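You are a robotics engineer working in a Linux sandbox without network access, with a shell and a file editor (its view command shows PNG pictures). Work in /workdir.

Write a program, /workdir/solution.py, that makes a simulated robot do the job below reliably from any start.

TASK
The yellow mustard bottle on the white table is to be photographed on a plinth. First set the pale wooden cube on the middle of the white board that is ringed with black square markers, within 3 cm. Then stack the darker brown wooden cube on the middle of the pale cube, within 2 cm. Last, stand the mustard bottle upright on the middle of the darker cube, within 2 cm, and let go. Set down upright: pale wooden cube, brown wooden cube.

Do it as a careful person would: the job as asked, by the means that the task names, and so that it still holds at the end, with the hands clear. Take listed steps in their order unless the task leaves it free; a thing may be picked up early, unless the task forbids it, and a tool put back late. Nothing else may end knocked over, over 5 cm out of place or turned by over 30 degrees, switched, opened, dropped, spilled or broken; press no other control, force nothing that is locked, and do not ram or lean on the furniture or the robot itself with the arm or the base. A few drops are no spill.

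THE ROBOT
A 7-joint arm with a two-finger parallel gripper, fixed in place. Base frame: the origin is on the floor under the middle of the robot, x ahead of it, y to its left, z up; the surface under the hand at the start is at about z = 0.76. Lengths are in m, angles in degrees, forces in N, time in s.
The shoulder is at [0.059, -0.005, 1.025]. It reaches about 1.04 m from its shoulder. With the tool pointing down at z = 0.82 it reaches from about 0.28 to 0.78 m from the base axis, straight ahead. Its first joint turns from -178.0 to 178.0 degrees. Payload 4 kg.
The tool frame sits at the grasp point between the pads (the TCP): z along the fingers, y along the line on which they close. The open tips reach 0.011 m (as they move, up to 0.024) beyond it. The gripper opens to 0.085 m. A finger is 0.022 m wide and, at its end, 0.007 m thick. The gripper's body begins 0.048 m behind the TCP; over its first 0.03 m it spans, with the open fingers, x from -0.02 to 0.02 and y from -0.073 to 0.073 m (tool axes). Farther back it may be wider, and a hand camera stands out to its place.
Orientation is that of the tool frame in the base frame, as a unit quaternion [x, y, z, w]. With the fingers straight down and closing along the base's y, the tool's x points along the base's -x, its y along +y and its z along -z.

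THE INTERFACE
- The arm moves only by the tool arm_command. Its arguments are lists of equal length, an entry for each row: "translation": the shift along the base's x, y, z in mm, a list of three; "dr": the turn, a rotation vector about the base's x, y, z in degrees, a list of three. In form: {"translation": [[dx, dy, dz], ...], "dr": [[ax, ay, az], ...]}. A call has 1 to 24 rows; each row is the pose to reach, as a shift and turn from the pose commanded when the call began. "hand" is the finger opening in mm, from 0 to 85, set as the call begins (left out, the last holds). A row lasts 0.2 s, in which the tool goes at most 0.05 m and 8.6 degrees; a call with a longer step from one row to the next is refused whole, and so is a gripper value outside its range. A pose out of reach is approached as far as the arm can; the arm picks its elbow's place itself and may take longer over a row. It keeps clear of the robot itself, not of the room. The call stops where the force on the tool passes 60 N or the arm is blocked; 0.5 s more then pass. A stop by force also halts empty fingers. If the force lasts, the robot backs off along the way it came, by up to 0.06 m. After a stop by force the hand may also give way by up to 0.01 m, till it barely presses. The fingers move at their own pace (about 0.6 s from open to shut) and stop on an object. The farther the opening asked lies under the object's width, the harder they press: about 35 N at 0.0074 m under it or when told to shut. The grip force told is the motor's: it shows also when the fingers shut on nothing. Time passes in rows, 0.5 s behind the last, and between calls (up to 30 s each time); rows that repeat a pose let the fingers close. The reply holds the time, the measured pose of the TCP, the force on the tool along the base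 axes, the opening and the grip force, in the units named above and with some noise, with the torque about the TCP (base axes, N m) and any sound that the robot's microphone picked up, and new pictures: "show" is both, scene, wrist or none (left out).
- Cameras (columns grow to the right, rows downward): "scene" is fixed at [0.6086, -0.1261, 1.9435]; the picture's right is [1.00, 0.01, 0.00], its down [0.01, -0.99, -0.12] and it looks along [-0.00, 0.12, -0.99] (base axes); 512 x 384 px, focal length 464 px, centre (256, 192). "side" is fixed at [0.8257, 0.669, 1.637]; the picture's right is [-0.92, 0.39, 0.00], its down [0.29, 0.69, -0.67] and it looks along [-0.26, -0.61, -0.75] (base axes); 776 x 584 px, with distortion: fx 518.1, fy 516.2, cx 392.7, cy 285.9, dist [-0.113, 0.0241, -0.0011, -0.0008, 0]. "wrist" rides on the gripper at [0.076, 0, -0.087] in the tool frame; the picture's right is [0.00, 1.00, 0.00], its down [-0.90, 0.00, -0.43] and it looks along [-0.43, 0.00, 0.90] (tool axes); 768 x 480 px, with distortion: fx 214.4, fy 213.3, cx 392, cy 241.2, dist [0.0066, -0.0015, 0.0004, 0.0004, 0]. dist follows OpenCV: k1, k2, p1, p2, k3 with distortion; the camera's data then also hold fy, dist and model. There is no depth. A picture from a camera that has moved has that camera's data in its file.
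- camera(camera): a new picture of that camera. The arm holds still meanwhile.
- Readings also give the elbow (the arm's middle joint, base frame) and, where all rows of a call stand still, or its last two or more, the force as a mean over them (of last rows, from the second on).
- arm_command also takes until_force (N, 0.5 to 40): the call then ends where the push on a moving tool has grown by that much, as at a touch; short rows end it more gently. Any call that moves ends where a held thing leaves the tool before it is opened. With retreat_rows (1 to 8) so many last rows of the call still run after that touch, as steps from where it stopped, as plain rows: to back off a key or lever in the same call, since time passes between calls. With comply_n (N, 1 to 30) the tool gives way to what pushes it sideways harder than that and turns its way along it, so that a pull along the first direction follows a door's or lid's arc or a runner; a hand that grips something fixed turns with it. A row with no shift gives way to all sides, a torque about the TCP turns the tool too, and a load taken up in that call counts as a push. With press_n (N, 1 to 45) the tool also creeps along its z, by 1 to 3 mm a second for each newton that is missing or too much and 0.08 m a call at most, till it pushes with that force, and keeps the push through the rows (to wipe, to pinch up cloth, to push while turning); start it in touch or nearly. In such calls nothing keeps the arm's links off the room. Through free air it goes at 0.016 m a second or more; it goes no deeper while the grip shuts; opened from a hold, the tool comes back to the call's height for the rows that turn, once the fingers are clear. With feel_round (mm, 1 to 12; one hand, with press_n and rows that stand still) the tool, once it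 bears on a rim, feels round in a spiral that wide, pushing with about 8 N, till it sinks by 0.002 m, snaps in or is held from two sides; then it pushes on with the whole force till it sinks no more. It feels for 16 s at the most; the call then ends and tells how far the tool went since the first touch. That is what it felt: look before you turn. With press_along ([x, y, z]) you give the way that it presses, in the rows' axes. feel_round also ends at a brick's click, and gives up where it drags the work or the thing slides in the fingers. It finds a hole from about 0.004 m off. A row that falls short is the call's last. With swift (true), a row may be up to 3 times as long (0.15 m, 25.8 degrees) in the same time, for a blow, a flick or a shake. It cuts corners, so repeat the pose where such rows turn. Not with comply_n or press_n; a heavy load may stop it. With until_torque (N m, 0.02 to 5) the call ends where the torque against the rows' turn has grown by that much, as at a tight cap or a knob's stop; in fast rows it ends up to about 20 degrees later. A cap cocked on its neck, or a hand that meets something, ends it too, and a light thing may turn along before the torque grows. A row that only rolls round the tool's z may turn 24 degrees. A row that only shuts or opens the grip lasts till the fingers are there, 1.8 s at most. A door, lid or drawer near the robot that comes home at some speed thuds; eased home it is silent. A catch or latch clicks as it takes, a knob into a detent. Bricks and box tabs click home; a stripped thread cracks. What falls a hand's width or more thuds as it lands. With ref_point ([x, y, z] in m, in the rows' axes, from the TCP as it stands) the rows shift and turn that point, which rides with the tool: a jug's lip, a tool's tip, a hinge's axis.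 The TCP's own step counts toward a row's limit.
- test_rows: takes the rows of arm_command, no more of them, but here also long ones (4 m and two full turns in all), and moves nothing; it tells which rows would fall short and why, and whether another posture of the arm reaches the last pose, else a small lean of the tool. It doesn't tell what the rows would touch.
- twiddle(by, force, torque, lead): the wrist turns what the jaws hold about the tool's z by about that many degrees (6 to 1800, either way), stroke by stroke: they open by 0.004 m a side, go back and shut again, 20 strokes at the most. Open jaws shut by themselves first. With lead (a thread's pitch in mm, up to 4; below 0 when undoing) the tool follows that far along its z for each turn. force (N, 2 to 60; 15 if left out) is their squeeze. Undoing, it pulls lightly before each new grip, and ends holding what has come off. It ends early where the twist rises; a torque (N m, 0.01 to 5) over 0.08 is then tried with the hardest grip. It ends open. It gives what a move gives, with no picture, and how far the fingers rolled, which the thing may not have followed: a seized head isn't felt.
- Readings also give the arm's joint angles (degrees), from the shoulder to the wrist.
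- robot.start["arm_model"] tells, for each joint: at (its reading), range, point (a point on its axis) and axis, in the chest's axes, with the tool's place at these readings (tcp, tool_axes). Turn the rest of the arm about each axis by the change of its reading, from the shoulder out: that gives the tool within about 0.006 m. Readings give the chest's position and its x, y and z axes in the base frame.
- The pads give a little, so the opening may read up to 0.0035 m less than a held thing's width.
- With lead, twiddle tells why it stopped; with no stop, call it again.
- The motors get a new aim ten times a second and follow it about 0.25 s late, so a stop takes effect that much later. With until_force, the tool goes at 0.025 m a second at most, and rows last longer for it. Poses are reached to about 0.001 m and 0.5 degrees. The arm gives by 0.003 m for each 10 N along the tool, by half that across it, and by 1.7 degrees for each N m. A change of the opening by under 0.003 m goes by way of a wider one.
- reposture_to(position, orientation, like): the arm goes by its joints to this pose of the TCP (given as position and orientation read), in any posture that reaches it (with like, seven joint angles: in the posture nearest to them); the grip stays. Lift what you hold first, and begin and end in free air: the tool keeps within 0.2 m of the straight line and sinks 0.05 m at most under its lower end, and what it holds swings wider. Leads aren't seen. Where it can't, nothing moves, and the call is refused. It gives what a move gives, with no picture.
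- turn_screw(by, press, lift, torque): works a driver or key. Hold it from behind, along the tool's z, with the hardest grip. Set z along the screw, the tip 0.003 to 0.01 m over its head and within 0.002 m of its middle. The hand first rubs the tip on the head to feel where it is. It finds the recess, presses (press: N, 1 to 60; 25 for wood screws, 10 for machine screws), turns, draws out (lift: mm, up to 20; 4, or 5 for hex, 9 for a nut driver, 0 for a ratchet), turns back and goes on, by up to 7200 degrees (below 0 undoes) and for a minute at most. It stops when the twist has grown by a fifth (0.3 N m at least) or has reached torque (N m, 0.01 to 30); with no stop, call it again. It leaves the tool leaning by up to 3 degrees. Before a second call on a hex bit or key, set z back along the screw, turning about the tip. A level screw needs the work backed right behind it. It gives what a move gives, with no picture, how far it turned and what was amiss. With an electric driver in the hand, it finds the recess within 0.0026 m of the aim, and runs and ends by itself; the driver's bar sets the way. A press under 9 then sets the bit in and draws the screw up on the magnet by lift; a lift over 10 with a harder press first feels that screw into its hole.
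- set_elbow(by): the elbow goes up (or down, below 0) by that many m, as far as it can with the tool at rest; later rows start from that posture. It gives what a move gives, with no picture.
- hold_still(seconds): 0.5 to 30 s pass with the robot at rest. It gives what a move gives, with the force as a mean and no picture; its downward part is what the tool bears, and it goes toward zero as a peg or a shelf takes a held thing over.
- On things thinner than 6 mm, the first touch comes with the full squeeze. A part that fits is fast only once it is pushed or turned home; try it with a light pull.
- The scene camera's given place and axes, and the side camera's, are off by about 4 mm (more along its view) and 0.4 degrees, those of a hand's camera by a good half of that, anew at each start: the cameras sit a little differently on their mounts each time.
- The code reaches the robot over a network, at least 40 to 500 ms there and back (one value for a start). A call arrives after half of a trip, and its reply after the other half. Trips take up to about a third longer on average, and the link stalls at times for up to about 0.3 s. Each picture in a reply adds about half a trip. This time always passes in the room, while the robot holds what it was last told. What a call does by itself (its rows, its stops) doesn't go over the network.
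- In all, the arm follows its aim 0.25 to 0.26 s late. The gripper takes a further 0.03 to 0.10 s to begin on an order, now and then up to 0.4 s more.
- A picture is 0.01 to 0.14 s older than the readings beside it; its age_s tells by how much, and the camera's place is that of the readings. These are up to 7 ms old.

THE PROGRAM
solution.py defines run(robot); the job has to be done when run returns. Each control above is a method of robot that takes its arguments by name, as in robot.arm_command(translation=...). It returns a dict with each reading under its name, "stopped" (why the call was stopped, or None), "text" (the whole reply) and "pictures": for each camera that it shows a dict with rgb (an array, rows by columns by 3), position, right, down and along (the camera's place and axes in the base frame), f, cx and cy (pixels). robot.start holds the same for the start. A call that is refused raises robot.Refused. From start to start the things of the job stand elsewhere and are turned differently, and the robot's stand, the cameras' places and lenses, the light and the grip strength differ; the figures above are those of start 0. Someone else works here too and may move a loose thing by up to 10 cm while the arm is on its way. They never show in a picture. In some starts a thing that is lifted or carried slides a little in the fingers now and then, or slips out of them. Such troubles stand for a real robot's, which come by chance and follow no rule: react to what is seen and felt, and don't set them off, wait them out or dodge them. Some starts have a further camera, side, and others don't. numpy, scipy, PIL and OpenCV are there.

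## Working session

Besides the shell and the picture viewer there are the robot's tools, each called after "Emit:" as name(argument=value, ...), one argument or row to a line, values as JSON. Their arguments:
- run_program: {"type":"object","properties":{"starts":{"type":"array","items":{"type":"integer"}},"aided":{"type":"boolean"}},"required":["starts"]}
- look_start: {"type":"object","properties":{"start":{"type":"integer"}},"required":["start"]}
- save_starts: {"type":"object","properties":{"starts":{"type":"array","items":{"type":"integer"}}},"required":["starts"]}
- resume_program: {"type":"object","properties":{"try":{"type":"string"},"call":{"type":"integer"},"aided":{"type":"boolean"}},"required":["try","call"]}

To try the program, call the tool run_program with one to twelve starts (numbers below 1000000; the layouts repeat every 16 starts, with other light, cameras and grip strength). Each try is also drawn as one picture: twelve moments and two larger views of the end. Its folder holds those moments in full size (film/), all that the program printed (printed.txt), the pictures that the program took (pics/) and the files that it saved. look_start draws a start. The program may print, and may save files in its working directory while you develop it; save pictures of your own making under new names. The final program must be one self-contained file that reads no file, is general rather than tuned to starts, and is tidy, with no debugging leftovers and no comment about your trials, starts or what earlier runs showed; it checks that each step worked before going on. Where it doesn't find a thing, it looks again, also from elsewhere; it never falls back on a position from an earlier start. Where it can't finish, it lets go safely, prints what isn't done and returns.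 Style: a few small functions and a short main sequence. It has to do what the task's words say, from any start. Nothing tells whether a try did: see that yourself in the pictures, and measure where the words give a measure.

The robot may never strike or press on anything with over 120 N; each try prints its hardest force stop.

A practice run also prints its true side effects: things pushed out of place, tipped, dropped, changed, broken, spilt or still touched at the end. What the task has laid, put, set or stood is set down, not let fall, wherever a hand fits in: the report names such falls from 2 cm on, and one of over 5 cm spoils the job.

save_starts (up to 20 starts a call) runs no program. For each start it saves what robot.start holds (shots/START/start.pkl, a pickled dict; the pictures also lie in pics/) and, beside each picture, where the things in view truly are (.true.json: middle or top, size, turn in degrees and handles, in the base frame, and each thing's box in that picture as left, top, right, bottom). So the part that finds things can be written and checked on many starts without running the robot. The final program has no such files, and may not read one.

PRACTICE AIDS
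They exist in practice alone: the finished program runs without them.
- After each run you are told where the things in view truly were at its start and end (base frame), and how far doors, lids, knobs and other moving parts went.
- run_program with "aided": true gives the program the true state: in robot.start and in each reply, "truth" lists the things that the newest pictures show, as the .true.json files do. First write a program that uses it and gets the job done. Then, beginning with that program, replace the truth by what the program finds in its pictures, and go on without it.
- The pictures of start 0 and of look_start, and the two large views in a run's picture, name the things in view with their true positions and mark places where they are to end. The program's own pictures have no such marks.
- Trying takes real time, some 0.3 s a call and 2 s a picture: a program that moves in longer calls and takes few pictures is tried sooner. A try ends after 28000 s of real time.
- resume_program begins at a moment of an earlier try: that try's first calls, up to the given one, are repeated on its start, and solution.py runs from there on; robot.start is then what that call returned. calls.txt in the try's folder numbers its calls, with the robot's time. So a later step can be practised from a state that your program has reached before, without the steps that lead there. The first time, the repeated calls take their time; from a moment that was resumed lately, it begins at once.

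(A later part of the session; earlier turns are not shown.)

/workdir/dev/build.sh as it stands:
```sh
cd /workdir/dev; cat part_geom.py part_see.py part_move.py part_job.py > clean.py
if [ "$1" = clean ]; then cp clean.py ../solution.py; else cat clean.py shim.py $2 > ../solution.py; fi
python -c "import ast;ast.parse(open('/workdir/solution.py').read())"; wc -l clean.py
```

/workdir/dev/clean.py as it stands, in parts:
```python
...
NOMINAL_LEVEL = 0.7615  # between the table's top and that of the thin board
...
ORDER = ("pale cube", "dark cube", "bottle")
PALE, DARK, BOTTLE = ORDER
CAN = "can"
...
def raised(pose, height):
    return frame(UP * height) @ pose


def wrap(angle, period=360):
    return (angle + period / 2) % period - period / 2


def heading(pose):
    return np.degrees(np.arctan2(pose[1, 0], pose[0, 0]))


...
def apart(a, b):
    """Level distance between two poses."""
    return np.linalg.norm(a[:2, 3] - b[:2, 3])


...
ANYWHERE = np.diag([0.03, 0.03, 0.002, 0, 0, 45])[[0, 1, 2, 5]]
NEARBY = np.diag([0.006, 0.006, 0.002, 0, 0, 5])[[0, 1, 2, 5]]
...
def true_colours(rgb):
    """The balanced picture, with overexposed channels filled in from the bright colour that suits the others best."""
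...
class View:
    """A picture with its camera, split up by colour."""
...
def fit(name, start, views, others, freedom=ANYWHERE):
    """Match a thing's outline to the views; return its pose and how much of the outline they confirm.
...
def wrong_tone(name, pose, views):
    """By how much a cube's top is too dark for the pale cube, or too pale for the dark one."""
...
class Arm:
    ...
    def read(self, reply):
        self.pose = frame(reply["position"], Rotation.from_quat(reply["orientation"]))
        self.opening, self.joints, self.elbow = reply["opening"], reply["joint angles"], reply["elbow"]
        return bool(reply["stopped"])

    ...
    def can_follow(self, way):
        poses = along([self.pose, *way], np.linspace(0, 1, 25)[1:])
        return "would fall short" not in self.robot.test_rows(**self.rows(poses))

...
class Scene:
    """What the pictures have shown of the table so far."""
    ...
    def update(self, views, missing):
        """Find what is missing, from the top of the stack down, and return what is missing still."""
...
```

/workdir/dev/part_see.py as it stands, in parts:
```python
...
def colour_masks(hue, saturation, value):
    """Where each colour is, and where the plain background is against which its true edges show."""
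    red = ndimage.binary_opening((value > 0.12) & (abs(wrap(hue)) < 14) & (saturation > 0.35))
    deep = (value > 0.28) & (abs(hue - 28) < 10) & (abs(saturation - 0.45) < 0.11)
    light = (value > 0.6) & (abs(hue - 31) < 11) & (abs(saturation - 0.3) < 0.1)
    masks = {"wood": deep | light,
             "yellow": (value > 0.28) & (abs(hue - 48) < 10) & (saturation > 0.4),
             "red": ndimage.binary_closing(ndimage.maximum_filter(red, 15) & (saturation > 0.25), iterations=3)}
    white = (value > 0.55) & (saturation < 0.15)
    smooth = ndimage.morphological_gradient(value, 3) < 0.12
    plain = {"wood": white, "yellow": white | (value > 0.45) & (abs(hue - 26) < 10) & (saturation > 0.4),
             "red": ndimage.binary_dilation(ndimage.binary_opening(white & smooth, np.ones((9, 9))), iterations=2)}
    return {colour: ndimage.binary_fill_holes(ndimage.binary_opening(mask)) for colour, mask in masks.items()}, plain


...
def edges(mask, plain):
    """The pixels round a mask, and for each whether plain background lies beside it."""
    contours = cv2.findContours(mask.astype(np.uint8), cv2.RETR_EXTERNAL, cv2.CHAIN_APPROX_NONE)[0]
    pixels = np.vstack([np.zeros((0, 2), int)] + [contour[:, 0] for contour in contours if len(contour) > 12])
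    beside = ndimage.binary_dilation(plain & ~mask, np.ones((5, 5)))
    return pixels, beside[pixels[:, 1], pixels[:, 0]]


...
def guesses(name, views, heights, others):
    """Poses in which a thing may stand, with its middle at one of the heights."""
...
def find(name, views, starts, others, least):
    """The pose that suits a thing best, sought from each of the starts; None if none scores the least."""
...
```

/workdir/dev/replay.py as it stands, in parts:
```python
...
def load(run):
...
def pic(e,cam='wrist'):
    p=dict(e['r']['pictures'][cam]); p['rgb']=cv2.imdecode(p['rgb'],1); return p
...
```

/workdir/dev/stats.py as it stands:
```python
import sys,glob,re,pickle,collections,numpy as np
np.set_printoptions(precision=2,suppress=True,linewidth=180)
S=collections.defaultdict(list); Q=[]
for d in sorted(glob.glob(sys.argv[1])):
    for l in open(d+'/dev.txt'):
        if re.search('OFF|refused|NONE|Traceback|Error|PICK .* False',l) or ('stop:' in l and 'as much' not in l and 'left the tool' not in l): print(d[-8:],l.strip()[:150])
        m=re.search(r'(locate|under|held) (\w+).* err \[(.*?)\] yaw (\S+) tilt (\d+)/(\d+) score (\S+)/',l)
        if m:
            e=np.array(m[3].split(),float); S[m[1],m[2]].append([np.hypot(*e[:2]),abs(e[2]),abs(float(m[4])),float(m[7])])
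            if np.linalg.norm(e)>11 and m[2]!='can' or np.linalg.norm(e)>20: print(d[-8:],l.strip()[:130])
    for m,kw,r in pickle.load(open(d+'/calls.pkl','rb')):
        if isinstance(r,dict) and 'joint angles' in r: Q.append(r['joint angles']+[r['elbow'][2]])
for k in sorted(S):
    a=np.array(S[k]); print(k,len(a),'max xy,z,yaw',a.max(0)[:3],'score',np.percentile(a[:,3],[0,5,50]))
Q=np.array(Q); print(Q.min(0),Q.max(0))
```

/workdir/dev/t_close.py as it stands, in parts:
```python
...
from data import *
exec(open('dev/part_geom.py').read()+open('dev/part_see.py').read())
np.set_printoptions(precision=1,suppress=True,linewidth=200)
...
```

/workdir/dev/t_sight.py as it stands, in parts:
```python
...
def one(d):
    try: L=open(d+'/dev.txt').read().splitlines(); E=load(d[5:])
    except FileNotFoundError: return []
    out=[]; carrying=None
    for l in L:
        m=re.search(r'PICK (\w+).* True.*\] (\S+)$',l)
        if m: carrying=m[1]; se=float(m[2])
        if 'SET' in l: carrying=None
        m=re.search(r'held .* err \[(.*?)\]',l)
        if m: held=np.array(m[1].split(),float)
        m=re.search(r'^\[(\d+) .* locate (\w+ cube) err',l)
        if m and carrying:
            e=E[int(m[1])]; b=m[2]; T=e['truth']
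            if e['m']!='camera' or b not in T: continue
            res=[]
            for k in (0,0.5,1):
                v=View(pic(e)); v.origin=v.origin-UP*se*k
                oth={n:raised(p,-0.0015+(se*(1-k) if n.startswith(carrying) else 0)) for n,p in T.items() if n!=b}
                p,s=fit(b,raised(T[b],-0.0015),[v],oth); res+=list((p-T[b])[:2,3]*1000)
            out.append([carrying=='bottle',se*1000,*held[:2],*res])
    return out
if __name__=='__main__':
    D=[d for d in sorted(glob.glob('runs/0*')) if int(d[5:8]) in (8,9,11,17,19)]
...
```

View /workdir/dev/m614.png

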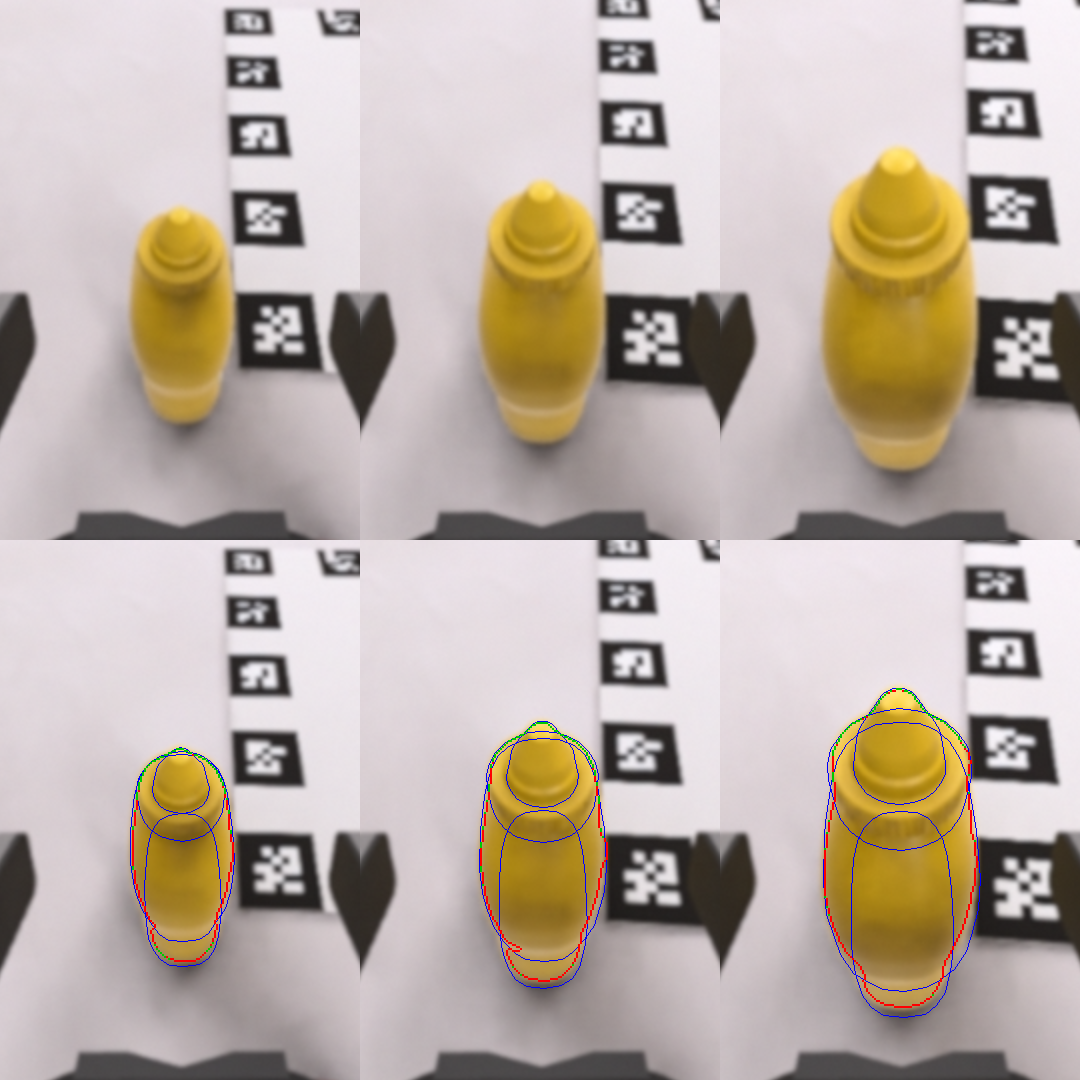

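```bash
cd /workdir && cat > dev/t_614b.py <<'E'
import sys
sys.path.insert(0,'/workdir/dev')
from replay import *
np.set_printoptions(precision=2,suppress=True,linewidth=200)
E=load('023_start614')
p=pic(E[197]); hsv=cv2.cvtColor(true_colours(p['rgb']),cv2.COLOR_RGB2HSV)
for y in (260,300,345):
    x=np.flatnonzero(hsv[y,330:400,1]>0.4)[0]+330
    print(y,x); print(hsv[y,x-7:x+6].T)
E
python3 dev/t_614b.py
cat > dev/t_win.py <<'E'
import glob,re,sys,collections
sys.path.insert(0,'/workdir/dev')
import replay
from replay import *
from multiprocessing import Pool
np.set_printoptions(precision=2,suppress=True,linewidth=170)
def make(k):
    def edges(mask, plain):
        contours = cv2.findContours(mask.astype(np.uint8), cv2.RETR_EXTERNAL, cv2.CHAIN_APPROX_NONE)[0]
        pixels = np.vstack([np.zeros((0, 2), int)] + [contour[:, 0] for contour in contours if len(contour) > 12])
        beside = ndimage.binary_dilation(plain & ~mask, np.ones((k, k)))
        return pixels, beside[pixels[:, 1], pixels[:, 0]]
    return edges
def one(d):
    try: L=open(d+'/dev.txt').read().splitlines(); E=load(d[5:])
    except FileNotFoundError: return []
    jobs=[]; carrying=False; planned=None
    for l in L:
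        m=re.search(r'^\[(\d+) .*PLAN (\w+( cube)?)',l)
        if m:
            c=int(m[1])
            while E[c]['m']=='test_rows': c-=1
            if E[c]['m']=='camera' and E[c-1]['m']=='camera': jobs.append(('hover',m[2],c))
        m=re.search(r'^\[(\d+) .*APPROACH (\w+( cube)?) True',l)
        if m: jobs+=[('near',m[2],int(m[1])-2),('grasp',m[2],int(m[1]))]
    out=[]
    for kind,n,c in jobs:
        e=E[c]; T=e['truth']
        if e['m']!='camera' or n not in T: continue
        res=[]
        for k in (5,7):
            replay.edges=make(k)
            v=View(pic(e)); oth={o:p for o,p in T.items() if o!=n}
            p,s=fit(n,raised(T[n],-0.0015),[v],oth,ANYWHERE if kind=='hover' else NEARBY); res+=[s,apart(p,T[n])*1000,(p-T[n])[2,3]*1000]
        out.append((kind,n,d[5:],res))
    return out
if __name__=='__main__':
    D=[d for d in sorted(glob.glob('runs/0*')) if int(d[5:8]) in (11,17,19,21,23)]
    with Pool(2) as P: R=sum(P.map(one,D),[])
    G=collections.defaultdict(list)
    for kind,n,d,r in R: G[n,kind].append(r)
    for k in sorted(G):
        a=np.array(G[k]); print(k,len(a))
        for i in (0,3): print('    score',np.sort(a[:,i])[:5],'median %.2f'%np.median(a[:,i]),'xy rms %.1f max %.1f'%(np.sqrt((a[:,i+1]**2).mean()),a[:,i+1].max()),'z mean %.1f sd %.1f'%(a[:,i+2].mean(),a[:,i+2].std()))
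E
time python3 dev/t_win.py
```

```text
260 357
[[ 6.89 14.17 25.67 35.03 39.57 41.28 42.02 42.27 42.42 42.36 42.56 43.15 44.16]
 [ 0.03  0.03  0.05  0.11  0.2   0.31  0.4   0.46  0.52  0.58  0.62  0.67  0.7 ]
 [ 0.9   0.9   0.9   0.9   0.88  0.86  0.84  0.8   0.75  0.69  0.67  0.68  0.71]]
300 352
[[ 4.67  6.66 19.45 30.74 35.99 39.11 41.15 42.81 43.72 44.28 44.97 45.38 45.35]
 [ 0.02  0.03  0.04  0.06  0.13  0.23  0.35  0.48  0.59  0.66  0.71  0.74  0.77]
 [ 0.85  0.84  0.84  0.84  0.83  0.81  0.77  0.73  0.72  0.71  0.7   0.69  0.69]]
345 371
[[33.86 36.72 37.55 38.53 39.52 40.28 40.72 40.67 40.64 41.19 40.95 40.86 40.69]
 [ 0.1   0.16  0.22  0.28  0.33  0.37  0.4   0.42  0.43  0.45  0.47  0.48  0.49]
 [ 0.68  0.7   0.72  0.73  0.73  0.72  0.71  0.7   0.69  0.68  0.68  0.67  0.67]]
('bottle', 'grasp') 19
    score [0.43 0.48 0.5  0.51 0.52] median 0.54 xy rms 2.0 max 3.8 z mean -0.0 sd 2.5
    score [0.62 0.64 0.66 0.68 0.68] median 0.70 xy rms 2.0 max 3.7 z mean -0.2 sd 2.5
('bottle', 'hover') 47
    score [0.28 0.34 0.36 0.37 0.38] median 0.51 xy rms 2.7 max 5.4 z mean -1.5 sd 0.7
    score [0.74 0.76 0.76 0.77 0.79] median 0.85 xy rms 2.8 max 5.7 z mean -2.0 sd 1.0
('bottle', 'near') 19
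    score [0.22 0.31 0.33 0.34 0.34] median 0.40 xy rms 1.9 max 3.7 z mean -0.6 sd 1.9
    score [0.64 0.66 0.72 0.73 0.75] median 0.81 xy rms 2.2 max 3.9 z mean -1.2 sd 2.3
('dark cube', 'grasp') 23
    score [0.48 0.5  0.56 0.61 0.63] median 0.71 xy rms 1.8 max 3.2 z mean -1.5 sd 2.5
    score [0.82 0.83 0.85 0.86 0.88] median 0.97 xy rms 1.8 max 3.2 z mean -1.7 sd 2.7
('dark cube', 'hover') 71
    score [0.28 0.47 0.54 0.56 0.59] median 0.82 xy rms 2.4 max 5.3 z mean -1.4 sd 1.2
    score [0.43 0.62 0.64 0.65 0.71] median 0.91 xy rms 2.5 max 5.4 z mean -1.5 sd 1.3
('dark cube', 'near') 23
    score [0.6  0.61 0.64 0.68 0.7 ] median 0.78 xy rms 1.8 max 3.1 z mean -1.6 sd 2.2
    score [0.72 0.85 0.86 0.86 0.88] median 0.96 xy rms 1.8 max 3.1 z mean -1.9 sd 2.4
('pale cube', 'grasp') 31
    score [0.63 0.65 0.66 0.68 0.68] median 0.75 xy rms 1.7 max 2.7 z mean -0.9 sd 2.4
    score [0.79 0.83 0.84 0.86 0.88] median 0.94 xy rms 1.7 max 2.7 z mean -1.2 sd 2.5
('pale cube', 'hover') 78
    score [0.41 0.55 0.65 0.66 0.76] median 0.95 xy rms 2.4 max 5.7 z mean -1.0 sd 1.3
    score [0.44 0.58 0.67 0.8  0.81] median 0.96 xy rms 2.4 max 5.7 z mean -1.0 sd 1.3
('pale cube', 'near') 31
    score [0.67 0.82 0.82 0.83 0.84] median 0.90 xy rms 1.8 max 2.7 z mean -1.0 sd 2.2
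    score [0.82 0.84 0.89 0.9  0.91] median 0.96 xy rms 1.8 max 2.8 z mean -1.1 sd 2.3
real	4m2.432s
user	6m56.416s
sys	0m4.416s
```

```bash
cd /workdir && cat > dev/t_win2.py <<'E'
import glob,re,sys,collections,pickle,os
os.environ['OMP_NUM_THREADS']='1'; os.environ['OPENBLAS_NUM_THREADS']='1'
sys.path.insert(0,'/workdir/dev')
import replay
from replay import *
from t_win import make
from multiprocessing import Pool
cv2.setNumThreads(1)
np.set_printoptions(precision=2,suppress=True,linewidth=170)
fit0=replay.fit; LOG=[]
def fit1(n,*a,**k):
    r=fit0(n,*a,**k); LOG.append((n,r[0],r[1]-2*wrong_tone(n,r[0],a[1]) if len(a)<4 else None)); return r
replay.fit=fit1
def one(d):
    try: L=open(d+'/dev.txt').read().splitlines(); E=load(d[5:])
    except FileNotFoundError: return []
    out=[]
    for l in L:
        m=re.search(r'^\[(\d+) .*SURVEY',l)
        if not m: continue
        c=int(m[1]); cams=[i for i in range(c+1) if E[i]['m']=='camera'][-2:]; T=E[c]['truth']
        for k in (5,7):
            replay.edges=make(k); LOG.clear()
            s=Scene.__new__(Scene); s.level,s.board,s.things,s.set_down=NOMINAL_LEVEL,None,{},set()
            miss=s.update([View(pic(E[i])) for i in cams],{'board',*ORDER})
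            for n in (*ORDER,CAN):
                if n not in T: continue
                per=180 if n==BOTTLE else 90
                def err(p): return apart(p,T[n])*1000,abs(p[2,3]-T[n][2,3])*1000,0 if n==CAN else abs(wrap(heading(p)-heading(T[n]),per))
                tr=[(err(p),sc) for nn,p,sc in LOG if nn==n and sc is not None]
                bad=max([sc for e,sc in tr if e[0]>15 or e[1]>15 or e[2]>15],default=-1); good=max([sc for e,sc in tr if e[0]<=15 and e[1]<=15 and e[2]<=15],default=np.nan)
                out.append((k,n,d[5:],c,err(s.things[n]) if n in s.things else None,good,bad))
    return out
if __name__=='__main__':
    D=[d for d in sorted(glob.glob('runs/0*')) if int(d[5:8]) in (11,17,19,21,23)]
    with Pool(2) as P: R=sum(P.map(one,D,chunksize=1),[])
    pickle.dump(R,open('dev/win2.pkl','wb'))
    for n in (*ORDER,CAN):
        for k in (5,7):
            r=[x for x in R if x[0]==k and x[1]==n]; a=np.array([x[4] for x in r if x[4]]); g=np.array([x[5] for x in r])
            print(n,k,len(r),'missing',sum(x[4] is None for x in r),'xy',np.sort(a[:,0])[-4:],'z',np.sort(a[:,1])[-2:],'yaw',np.sort(a[:,2])[-4:],'\n     good',np.sort(g[np.isfinite(g)])[:4],'bad',np.sort([x[6] for x in r])[-5:])
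E
time python3 dev/t_win2.py
```

```text
Still running in the background as job /tmp/bash_jobs.1000/b34ae2030321 (pid 7818).
```

```bash
cat /tmp/bash_jobs.1000/b34ae2030321/stdout /tmp/bash_jobs.1000/b34ae2030321/stderr
```

```text
pale cube 5 221 missing 0 xy [15.39 16.39 20.09 21.49] z [1.5 1.5] yaw [3.41 4.26 4.34 4.57] 
     good [0.39 0.4  0.42 0.42] bad [-0.07 -0.    0.    0.19  0.23]
pale cube 7 221 missing 0 xy [10.14 12.85 19.92 21.48] z [1.5 1.5] yaw [2.73 4.03 4.31 4.33] 
     good [0.43 0.44 0.46 0.48] bad [-0.14 -0.09  0.    0.17  0.27]
dark cube 5 221 missing 0 xy [14.45 15.74 17.12 19.47] z [1.5 1.5] yaw [ 8.41  8.8   9.59 10.28] 
     good [0.26 0.29 0.34 0.36] bad [0.3  0.3  0.3  0.32 0.38]
dark cube 7 221 missing 0 xy [14.37 15.66 16.96 19.45] z [1.5 1.5] yaw [8.41 9.46 9.9  9.93] 
     good [0.34 0.34 0.39 0.39] bad [0.37 0.37 0.38 0.39 0.42]
bottle 5 221 missing 0 xy [8.63 8.63 8.75 8.78] z [1.5 1.5] yaw [4.71 5.   5.08 5.27] 
     good [0.33 0.39 0.39 0.4 ] bad [0.22 0.27 0.38 0.41 0.42]
bottle 7 221 missing 0 xy [8.62 8.7  8.81 9.01] z [1.5 1.5] yaw [4.71 4.88 4.94 6.78] 
     good [0.48 0.49 0.53 0.56] bad [0.27 0.27 0.27 0.29 0.3 ]
can 5 214 missing 2 xy [10.58 10.8  10.89 11.21] z [1.5 1.5] yaw [0. 0. 0. 0.] 
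     good [0.03 0.06 0.09 0.11] bad [0.   0.01 0.01 0.01 0.1 ]
can 7 214 missing 5 xy [10.96 10.97 11.24 11.44] z [1.5 1.5] yaw [0. 0. 0. 0.] 
     good [0.04 0.04 0.06 0.07] bad [0.   0.   0.   0.02 0.1 ]

real	14m50.045s
user	27m13.642s
sys	0m6.784s
```

```bash
cd /workdir && python3 - <<'E'
import pickle
R=pickle.load(open('dev/win2.pkl','rb'))
for x in R:
    if x[0]==7 and x[4] and x[4][0]>11.5: print(x[1:4],[round(v,1) for v in x[4]],x[5],x[6])
p='dev/part_see.py'; s=open(p).read()
s=s.replace("beside = ndimage.binary_dilation(plain & ~mask, np.ones((5, 5)))","beside = ndimage.binary_dilation(plain & ~mask, np.ones((7, 7)))")
s=s.replace('''"red": ndimage.binary_dilation(ndimage.binary_opening(white & smooth, np.ones((9, 9))), iterations=2)}''','''"red": ndimage.binary_opening(white & smooth, np.ones((9, 9)))}''')
open(p,'w').write(s)
E
sh dev/build.sh clean; cp dev/final_v3.py solution.py
cat > dev/t_can.py <<'E'
import glob,re,sys,os
os.environ['OMP_NUM_THREADS']='1'; os.environ['OPENBLAS_NUM_THREADS']='1'
sys.path.insert(0,'/workdir/dev')
import replay
from replay import *
from t_win import make
from multiprocessing import Pool
cv2.setNumThreads(1)
np.set_printoptions(precision=2,suppress=True,linewidth=170)
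cm=replay.colour_masks
def variant(it):
    def f(*a):
        m,p=cm(*a)
        if it: p['red']=ndimage.binary_dilation(p['red'],iterations=it)
        return m,p
    return f
def one(d):
    try: L=open(d+'/dev.txt').read().splitlines(); E=load(d[5:])
    except FileNotFoundError: return []
    out=[]
    for l in [l for l in L if 'SURVEY' in l][:3]:
        c=int(re.search(r'^\[(\d+) ',l)[1]); cams=[i for i in range(c+1) if E[i]['m']=='camera'][-2:]; T=E[c]['truth']
        if CAN not in T: continue
        r=[]
        for k,it in ((5,2),(7,1),(7,0)):
            replay.edges=make(k); replay.colour_masks=variant(it)
            V=[View(pic(E[i])) for i in cams]
            p=find(CAN,V,guesses(CAN,V,[NOMINAL_LEVEL+.051],{}),{},-1)
            r+=[np.nan,np.nan] if p is None else [apart(p,T[CAN])*1000,fit(CAN,p,V,{})[1]]
        out.append(r)
    return out
if __name__=='__main__':
    D=[d for d in sorted(glob.glob('runs/0*')) if int(d[5:8]) in (11,17,19,21,23)]
    with Pool(2) as P: R=np.array(sum(P.map(one,D,chunksize=1),[]))
    for i in range(3): print(len(R),np.sort(R[:,2*i])[-6:],np.sort(R[:,2*i+1])[:8],np.nanmedian(R[:,2*i+1]))
E
time python3 dev/t_can.py
```

```text
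('dark cube', '011_start201', 127) [np.float64(13.6), np.float64(1.5), np.float64(0.5)] nan -1
('dark cube', '011_start202', 126) [np.float64(11.6), np.float64(1.5), np.float64(0.8)] nan -1
('dark cube', '011_start209', 170) [np.float64(13.9), np.float64(1.5), np.float64(1.4)] nan -1
('dark cube', '017_start310', 147) [np.float64(12.5), np.float64(1.5), np.float64(2.5)] nan -1
('pale cube', '017_start357', 124) [np.float64(19.9), np.float64(1.5), np.float64(1.3)] nan -1
('dark cube', '017_start357', 124) [np.float64(17.0), np.float64(1.5), np.float64(0.3)] nan -1
('pale cube', '017_start393', 163) [np.float64(12.8), np.float64(1.5), np.float64(2.1)] nan -1
('dark cube', '017_start393', 163) [np.float64(15.7), np.float64(1.5), np.float64(0.7)] nan -1
('dark cube', '019_start500', 130) [np.float64(12.2), np.float64(1.5), np.float64(0.3)] nan -1
('pale cube', '019_start501', 142) [np.float64(21.5), np.float64(1.5), np.float64(2.3)] nan -1
('dark cube', '019_start501', 142) [np.float64(19.4), np.float64(1.5), np.float64(3.3)] nan -1
('dark cube', '019_start509', 221) [np.float64(12.3), np.float64(1.5), np.float64(0.2)] nan -1
('dark cube', '019_start511', 168) [np.float64(14.4), np.float64(1.5), np.float64(1.8)] nan -1
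869 clean.py
113 [ 8.02  8.32  8.35  8.4  10.8  11.21] [0.03 0.06 0.11 0.11 0.11 0.14 0.16 0.17] 0.33433715915204687
113 [ 8.15  8.17  8.41  8.52 11.11 11.12] [0.05 0.06 0.11 0.11 0.12 0.14 0.16 0.17] 0.33039369644369815
113 [ 7.38  7.47  8.23  8.55 10.6  10.76] [0.04 0.07 0.11 0.11 0.13 0.13 0.14 0.17] 0.3246044366832169
real	3m37.574s
user	6m45.739s
sys	0m3.585s
```

```bash
cd /workdir && ls -d runs/017_* | sed 's/.*start//' | tr '\n' ' '; sh dev/build.sh
```

```text
211 301 310 332 344 355 357 366 375 384 393 398 869 clean.py
```

Emit:
run_program(
  starts=[614,211,310,357,393,617,501,503],
  aided=true,
)

```text
start 614: the program ran to its end; ended at 293 s after 166 calls; force stops 0; side effects: none; picture: runs/024_start614/film.png
truly, at the start (base frame, m): pale wooden cube middle [0.429, 0.048, 0.792], turned 32.0 degrees; marker board top [0.834, -0.111, 0.763], turned -2.0 degrees; dark wooden cube middle [0.497, -0.467, 0.79], turned -141.0 degrees; mustard bottle middle [0.612, 0.277, 0.84], turned 0.0 degrees
truly, at the end (base frame, m): pale wooden cube middle [0.836, -0.111, 0.795], turned 82.0 degrees; marker board top [0.834, -0.111, 0.763], turned -2.0 degrees; dark wooden cube middle [0.838, -0.107, 0.857], turned -97.0 degrees; mustard bottle middle [0.841, -0.112, 0.967], turned -12.0 degrees; nozzle cap middle [0.841, -0.112, 1.056], turned -12.0 degrees; soup can middle [0.47, 0.2, 0.811], turned 0.0 degrees
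truly, parts that move: scale power button slides from 0 (shut) to 2 (open) mm: -0 at the start, -0 to -0 on the way, -0 at the end
The bottle stands on the two cubes in the middle of the board.

start 211: the program ran to its end; ended at 267 s after 160 calls; force stops 0; side effects: none; picture: runs/024_start211/film.png
truly, at the start (base frame, m): pale wooden cube middle [0.299, 0.279, 0.792], turned 118.0 degrees; marker board top [0.237, 0.755, 0.763], turned 88.0 degrees; dark wooden cube middle [0.351, 0.456, 0.79], turned 142.0 degrees; mustard bottle middle [0.036, 0.835, 0.843], turned 90.0 degrees
truly, at the end (base frame, m): pale wooden cube middle [0.237, 0.755, 0.795], turned 76.0 degrees; marker board top [0.237, 0.755, 0.763], turned 88.0 degrees; dark wooden cube middle [0.236, 0.757, 0.857], turned 167.0 degrees; mustard bottle middle [0.234, 0.757, 0.967], turned 76.0 degrees; nozzle cap middle [0.234, 0.757, 1.056], turned 76.0 degrees; soup can middle [-0.075, 0.39, 0.811], turned 90.0 degrees
The pale cube was not where I reached for it.
The bottle stands on the two cubes in the middle of the board.

start 310: the program ran to its end; ended at 281 s after 180 calls; force stops 0; side effects: none; picture: runs/024_start310/film.png
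truly, at the start (base frame, m): pale wooden cube middle [0.429, 0.048, 0.792], turned 32.0 degrees; marker board top [0.834, -0.111, 0.763], turned -2.0 degrees; dark wooden cube middle [0.497, -0.467, 0.79], turned -141.0 degrees; mustard bottle middle [0.612, 0.277, 0.84], turned 0.0 degrees; nozzle cap middle [0.612, 0.277, 0.929], turned 0.0 degrees; soup can middle [0.47, 0.2, 0.811], turned 0.0 degrees
truly, at the end (base frame, m): pale wooden cube middle [0.834, -0.113, 0.795], turned 82.0 degrees; marker board top [0.834, -0.111, 0.763], turned -2.0 degrees; dark wooden cube middle [0.837, -0.111, 0.857], turned -98.0 degrees; mustard bottle middle [0.836, -0.114, 0.967], turned -10.0 degrees; nozzle cap middle [0.836, -0.114, 1.056], turned -10.0 degrees; soup can middle [0.47, 0.2, 0.811], turned 0.0 degrees
truly, parts that move: scale power button slides from 0 (shut) to 2 (open) mm: -0 at the start, -0 to -0 on the way, -0 at the end
The pale cube slipped out of the fingers.
The bottle stands on the two cubes in the middle of the board.

start 357: the program ran to its end; ended at 200 s after 114 calls; force stops 0; side effects: none; picture: runs/024_start357/film.png
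truly, at the start (base frame, m): pale wooden cube middle [0.351, 0.072, 0.792], turned -156.0 degrees; marker board top [0.755, -0.099, 0.763], turned -2.0 degrees; dark wooden cube middle [0.448, -0.016, 0.79], turned -57.0 degrees; mustard bottle middle [0.721, 0.082, 0.843], turned 0.0 degrees; soup can middle [0.39, 0.212, 0.811], turned 0.0 degrees; nozzle cap middle [0.721, 0.082, 0.932], turned 0.0 degrees
truly, at the end (base frame, m): pale wooden cube middle [0.757, -0.101, 0.795], turned 81.0 degrees; marker board top [0.755, -0.099, 0.763], turned -2.0 degrees; dark wooden cube middle [0.759, -0.101, 0.857], turned -9.0 degrees; mustard bottle middle [0.761, -0.101, 0.967], turned -9.0 degrees; nozzle cap middle [0.761, -0.101, 1.056], turned -9.0 degrees; marker board middle [0.755, -0.099, 0.761], turned -2.0 degrees; soup can middle [0.39, 0.212, 0.811], turned 0.0 degrees
The bottle stands on the two cubes in the middle of the board.

start 393: the program ran to its end; ended at 250 s after 154 calls; force stops 0; side effects: none; picture: runs/024_start393/film.png
truly, at the start (base frame, m): pale wooden cube middle [0.246, 0.395, 0.792], turned -88.0 degrees; marker board top [0.554, 0.584, 0.763], turned 43.0 degrees; dark wooden cube middle [0.297, 0.222, 0.79], turned -175.0 degrees; mustard bottle middle [0.483, 0.728, 0.843], turned 45.0 degrees
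truly, at the end (base frame, m): pale wooden cube middle [0.554, 0.585, 0.795], turned -130.0 degrees; marker board top [0.555, 0.584, 0.763], turned 43.0 degrees; dark wooden cube middle [0.55, 0.589, 0.857], turned -40.0 degrees; mustard bottle middle [0.549, 0.592, 0.967], turned 49.0 degrees; nozzle cap middle [0.549, 0.592, 1.056], turned 49.0 degrees
The pale cube slipped out of the fingers.
The bottle stands on the two cubes in the middle of the board.

start 617: the program ran to its end; ended at 329 s after 200 calls; force stops 0; side effects: none; picture: runs/024_start617/film.png
truly, at the start (base frame, m): pale wooden cube middle [0.246, 0.395, 0.792], turned -88.0 degrees; marker board top [0.554, 0.584, 0.763], turned 43.0 degrees; dark wooden cube middle [0.297, 0.222, 0.79], turned -175.0 degrees; mustard bottle middle [0.483, 0.728, 0.843], turned 45.0 degrees; soup can middle [0.076, 0.547, 0.811], turned 45.0 degrees; nozzle cap middle [0.483, 0.728, 0.932], turned 45.0 degrees
truly, at the end (base frame, m): pale wooden cube middle [0.555, 0.587, 0.795], turned -130.0 degrees; marker board top [0.554, 0.584, 0.763], turned 43.0 degrees; dark wooden cube middle [0.556, 0.59, 0.857], turned -130.0 degrees; mustard bottle middle [0.556, 0.589, 0.967], turned 50.0 degrees; nozzle cap middle [0.556, 0.589, 1.056], turned 50.0 degrees
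The pale cube was not where I reached for it.
The pale cube slipped out of the fingers.
The dark cube slipped out of the fingers.
The bottle stands on the two cubes in the middle of the board.

start 501: the program ran to its end; ended at 232 s after 157 calls; force stops 0; side effects: none; picture: runs/024_start501/film.png
truly, at the start (base frame, m): pale wooden cube middle [0.351, 0.072, 0.792], turned -156.0 degrees; marker board top [0.755, -0.099, 0.763], turned -2.0 degrees; dark wooden cube middle [0.448, -0.016, 0.79], turned -57.0 degrees; mustard bottle middle [0.721, 0.082, 0.843], turned 0.0 degrees; soup can middle [0.39, 0.212, 0.811], turned 0.0 degrees; nozzle cap middle [0.721, 0.082, 0.932], turned 0.0 degrees
truly, at the end (base frame, m): pale wooden cube middle [0.752, -0.101, 0.795], turned 171.0 degrees; marker board top [0.755, -0.099, 0.763], turned -2.0 degrees; dark wooden cube middle [0.753, -0.102, 0.857], turned -8.0 degrees; mustard bottle middle [0.752, -0.1, 0.967], turned -9.0 degrees; nozzle cap middle [0.752, -0.1, 1.056], turned -9.0 degrees; marker board middle [0.755, -0.099, 0.761], turned -2.0 degrees; soup can middle [0.39, 0.212, 0.811], turned 0.0 degrees
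The pale cube slipped out of the fingers.
The bottle stands on the two cubes in the middle of the board.

start 503: the program ran to its end; ended at 213 s after 123 calls; force stops 0; side effects: none; picture: runs/024_start503/film.png
truly, at the start (base frame, m): pale wooden cube middle [0.25, 0.25, 0.792], turned -100.0 degrees; marker board top [0.61, 0.528, 0.763], turned 43.0 degrees; dark wooden cube middle [0.5, 0.085, 0.79], turned 117.0 degrees; mustard bottle middle [0.515, 0.631, 0.843], turned 45.0 degrees; nozzle cap middle [0.515, 0.631, 0.932], turned 45.0 degrees
truly, at the end (base frame, m): pale wooden cube middle [0.61, 0.529, 0.795], turned -46.0 degrees; marker board top [0.61, 0.528, 0.763], turned 43.0 degrees; dark wooden cube middle [0.612, 0.53, 0.857], turned 134.0 degrees; mustard bottle middle [0.612, 0.532, 0.967], turned 41.0 degrees; nozzle cap middle [0.612, 0.532, 1.056], turned 41.0 degrees; soup can middle [0.132, 0.491, 0.811], turned 45.0 degrees
The bottle stands on the two cubes in the middle of the board.
```

```bash
cd /workdir && python3 dev/stats.py 'runs/024_*'; grep -h -B3 -A1 "APPROACH.*False" runs/024_*/dev.txt | cut -c1-130; grep -h "held.*open 0.0[3-9]" runs/024_*/dev.txt | awk '{for(i=1;i<=NF;i++) if($i=="slide" && ($(i+1)>6||$(i+1)<-4)) print}' | cut -c1-130
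```

```text
start211 [19 40s] PICK pale cube False score -0.11/1 0.0853 [8.1, 20.1, -2.3, 117.3, -38.1, 60.4, 131.9] None
start211 [140 232s]  locate dark cube NONE score 0.28/13 0.6s
start211 [143 236s]  locate dark cube NONE score 0.35/19 0.6s
start211 [146 241s]  locate dark cube NONE score 0.01/22 0.9s
start393 [138 222s]  locate dark cube NONE score 0.14/19 0.8s
start501 [43 59s]  held pale cube err [ 4. 14. 53.] yaw 18 tilt 0/6 score -0.18/3 slide 0 open 0.0505 foot 0.055 0.7s
start501 [45 60s]  held pale cube err [ 4. 12. 54.] yaw 19 tilt 0/3 score -0.24/3 slide 0 open 0.0001 foot 0.055 0.7s
start503 [71 122s]  locate pale cube NONE score 0.41/4 0.2s
start503 [110 188s]  locate dark cube NONE score 0.39/22 0.9s
start614 [6 15s]  locate can NONE score 0.07/2 0.1s
start617 [18 35s] PICK pale cube False score -0.12/1 0.0853 [-12.4, 16.4, -58.8, 134.0, -42.1, 18.2, 88.3] None
start617 [186 302s]  locate dark cube NONE score 0.15/19 0.9s
('held', 'bottle') 43 max xy,z,yaw [5.39 2.   5.  ] score [0.27 0.29 0.45]
('held', 'dark') 48 max xy,z,yaw [4.47 2.   1.  ] score [0.53 0.54 0.66]
('held', 'pale') 52 max xy,z,yaw [14.56 54.   19.  ] score [-0.24  0.41  0.68]
('locate', 'bottle') 59 max xy,z,yaw [5.39 2.   5.  ] score [0.53 0.56 0.79]
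('locate', 'can') 43 max xy,z,yaw [ 7.28  2.   44.  ] score [0.09 0.14 0.24]
('locate', 'dark') 64 max xy,z,yaw [ 6.4  2.  10. ] score [0.41 0.53 0.78]
('locate', 'pale') 72 max xy,z,yaw [6.71 2.   2.  ] score [0.29 0.49 0.81]
('under', 'dark') 8 max xy,z,yaw [4.12 2.   2.  ] score [0. 0. 0.]
('under', 'pale') 17 max xy,z,yaw [5. 2. 1.] score [0.4  0.43 0.49]
[-121.8   -30.3   -69.2    52.9  -169.5   -89.1  -167.      1.24] [100.5   59.    85.6  137.7  149.9  102.5  172.1    1.45]
[12 29s]  locate pale cube err [ 0. -0.  1.] yaw 0 tilt 0/0 score 0.85/1 0.0s
[13 29s]  locate pale cube err [ 0. -0.  1.] yaw -0 tilt 0/0 score 0.88/1 0.0s
[14 29s] PLAN pale cube grasp [  0.303   0.272   0.805 117.819  35.   ] rel 70 rest [0.237 0.755 0.794] 0.7s
[17 35s] APPROACH pale cube False [-0.11]
[19 40s] PICK pale cube False score -0.11/1 0.0853 [8.1, 20.1, -2.3, 117.3, -38.1, 60.4, 131.9] None
--
[11 24s]  locate pale cube err [ 0. -3.  1.] yaw 0 tilt 0/0 score 0.86/1 0.0s
[12 24s]  locate pale cube err [ 0. -3.  1.] yaw 0 tilt 0/0 score 0.86/1 0.0s
[13 24s] PLAN pale cube grasp [ 0.246  0.384  0.805 92.362 35.   ] rel 28 rest [0.553 0.585 0.794] 0.9s
[16 30s] APPROACH pale cube False [-0.12]
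[18 35s] PICK pale cube False score -0.12/1 0.0853 [-12.4, 16.4, -58.8, 134.0, -42.1, 18.2, 88.3] None
[23 40s]  held pale cube err [1. 2. 1.] yaw 1 tilt 0/0 score 0.73/3 slide 26 open 0.06 foot 0.030 0.5s
[26 45s]  held pale cube err [2. 2. 0.] yaw 1 tilt 0/0 score 0.72/3 slide 26 open 0.06 foot -0.001 0.8s
[127 198s]  held dark cube err [-1.  3.  0.] yaw 0 tilt 0/1 score 0.95/3 slide 8 open 0.0581 foot 0.112 0.6s
[130 203s]  held dark cube err [-1.  2.  1.] yaw -0 tilt 0/1 score 1.35/3 slide 13 open 0.0581 foot 0.066 0.7s
[32 55s]  held pale cube err [0. 0. 1.] yaw 0 tilt 0/0 score 0.60/3 slide 7 open 0.0598 foot 0.049 0.8s
[34 58s]  held pale cube err [ 1. -0.  0.] yaw -0 tilt 0/0 score 0.69/3 slide 7 open 0.0598 foot 0.055 0.6s
[39 68s]  held pale cube err [1. 0. 0.] yaw -0 tilt 0/0 score 0.69/3 slide 7 open 0.0598 foot 0.002 0.7s
[112 191s]  held bottle err [1. 1. 1.] yaw 4 tilt 1/0 score 0.40/3 slide 56 open 0.0363 foot -0.000 0.8s
[114 194s]  held bottle err [0. 1. 1.] yaw 4 tilt 1/0 score 0.39/3 slide 56 open 0.0363 foot -0.000 0.9s
[155 272s]  held bottle err [-0.  3.  1.] yaw 4 tilt 0/2 score 0.32/3 slide 7 open 0.0545 foot 0.174 0.9s
[158 279s]  held bottle err [0. 2. 1.] yaw 4 tilt 0/2 score 0.31/3 slide 7 open 0.0545 foot 0.127 1.0s
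[46 80s]  held pale cube err [-1. -1.  2.] yaw 0 tilt 1/0 score 0.60/3 slide 7 open 0.0598 foot 0.047 0.7s
[114 188s]  held dark cube err [-1.  1.  1.] yaw 0 tilt 0/0 score 0.70/3 slide 56 open 0.0477 foot -0.000 0.7s
```

```bash
cd /workdir && grep -H -B2 -A2 "locate pale.*score 0.[23]" runs/024_*/dev.txt | cut -c10-150; sh dev/build.sh clean && cp solution.py dev/final_v4.py && grep -c "truth\|open(\|pickle" solution.py; awk 'length>120' solution.py | wc -l; md5sum solution.py
```

```text
start501/dev.txt-[7 14s] PLAN pale cube grasp [  0.351   0.062   0.805 114.527  35.   ] rel 103 rest [ 0.752 -0.103  0.794] 0.6s
start501/dev.txt-[14 31s]  locate pale cube err [2. 3. 1.] yaw -1 tilt 0/0 score 0.52/4 0.1s
start501/dev.txt:[15 31s]  locate pale cube err [2. 3. 1.] yaw -1 tilt 0/0 score 0.29/4 0.1s
start501/dev.txt-[16 31s]    short: row 4, 5, 6, 7, 8, 9, 10, 19, 20, 21 (row 4: joint 4 at its end (1 is at the shoulder); short by 0.001 m 
start501/dev.txt-[17 31s]    short: row 4, 5, 6, 7, 8, 9, 10, 18, 19, 20 (row 4: joint 4 at its end (1 is at the shoulder); short by 0.001 m 
869 clean.py
0
0
db15ef6ff759062a8c12462b764b67d3  solution.py
```

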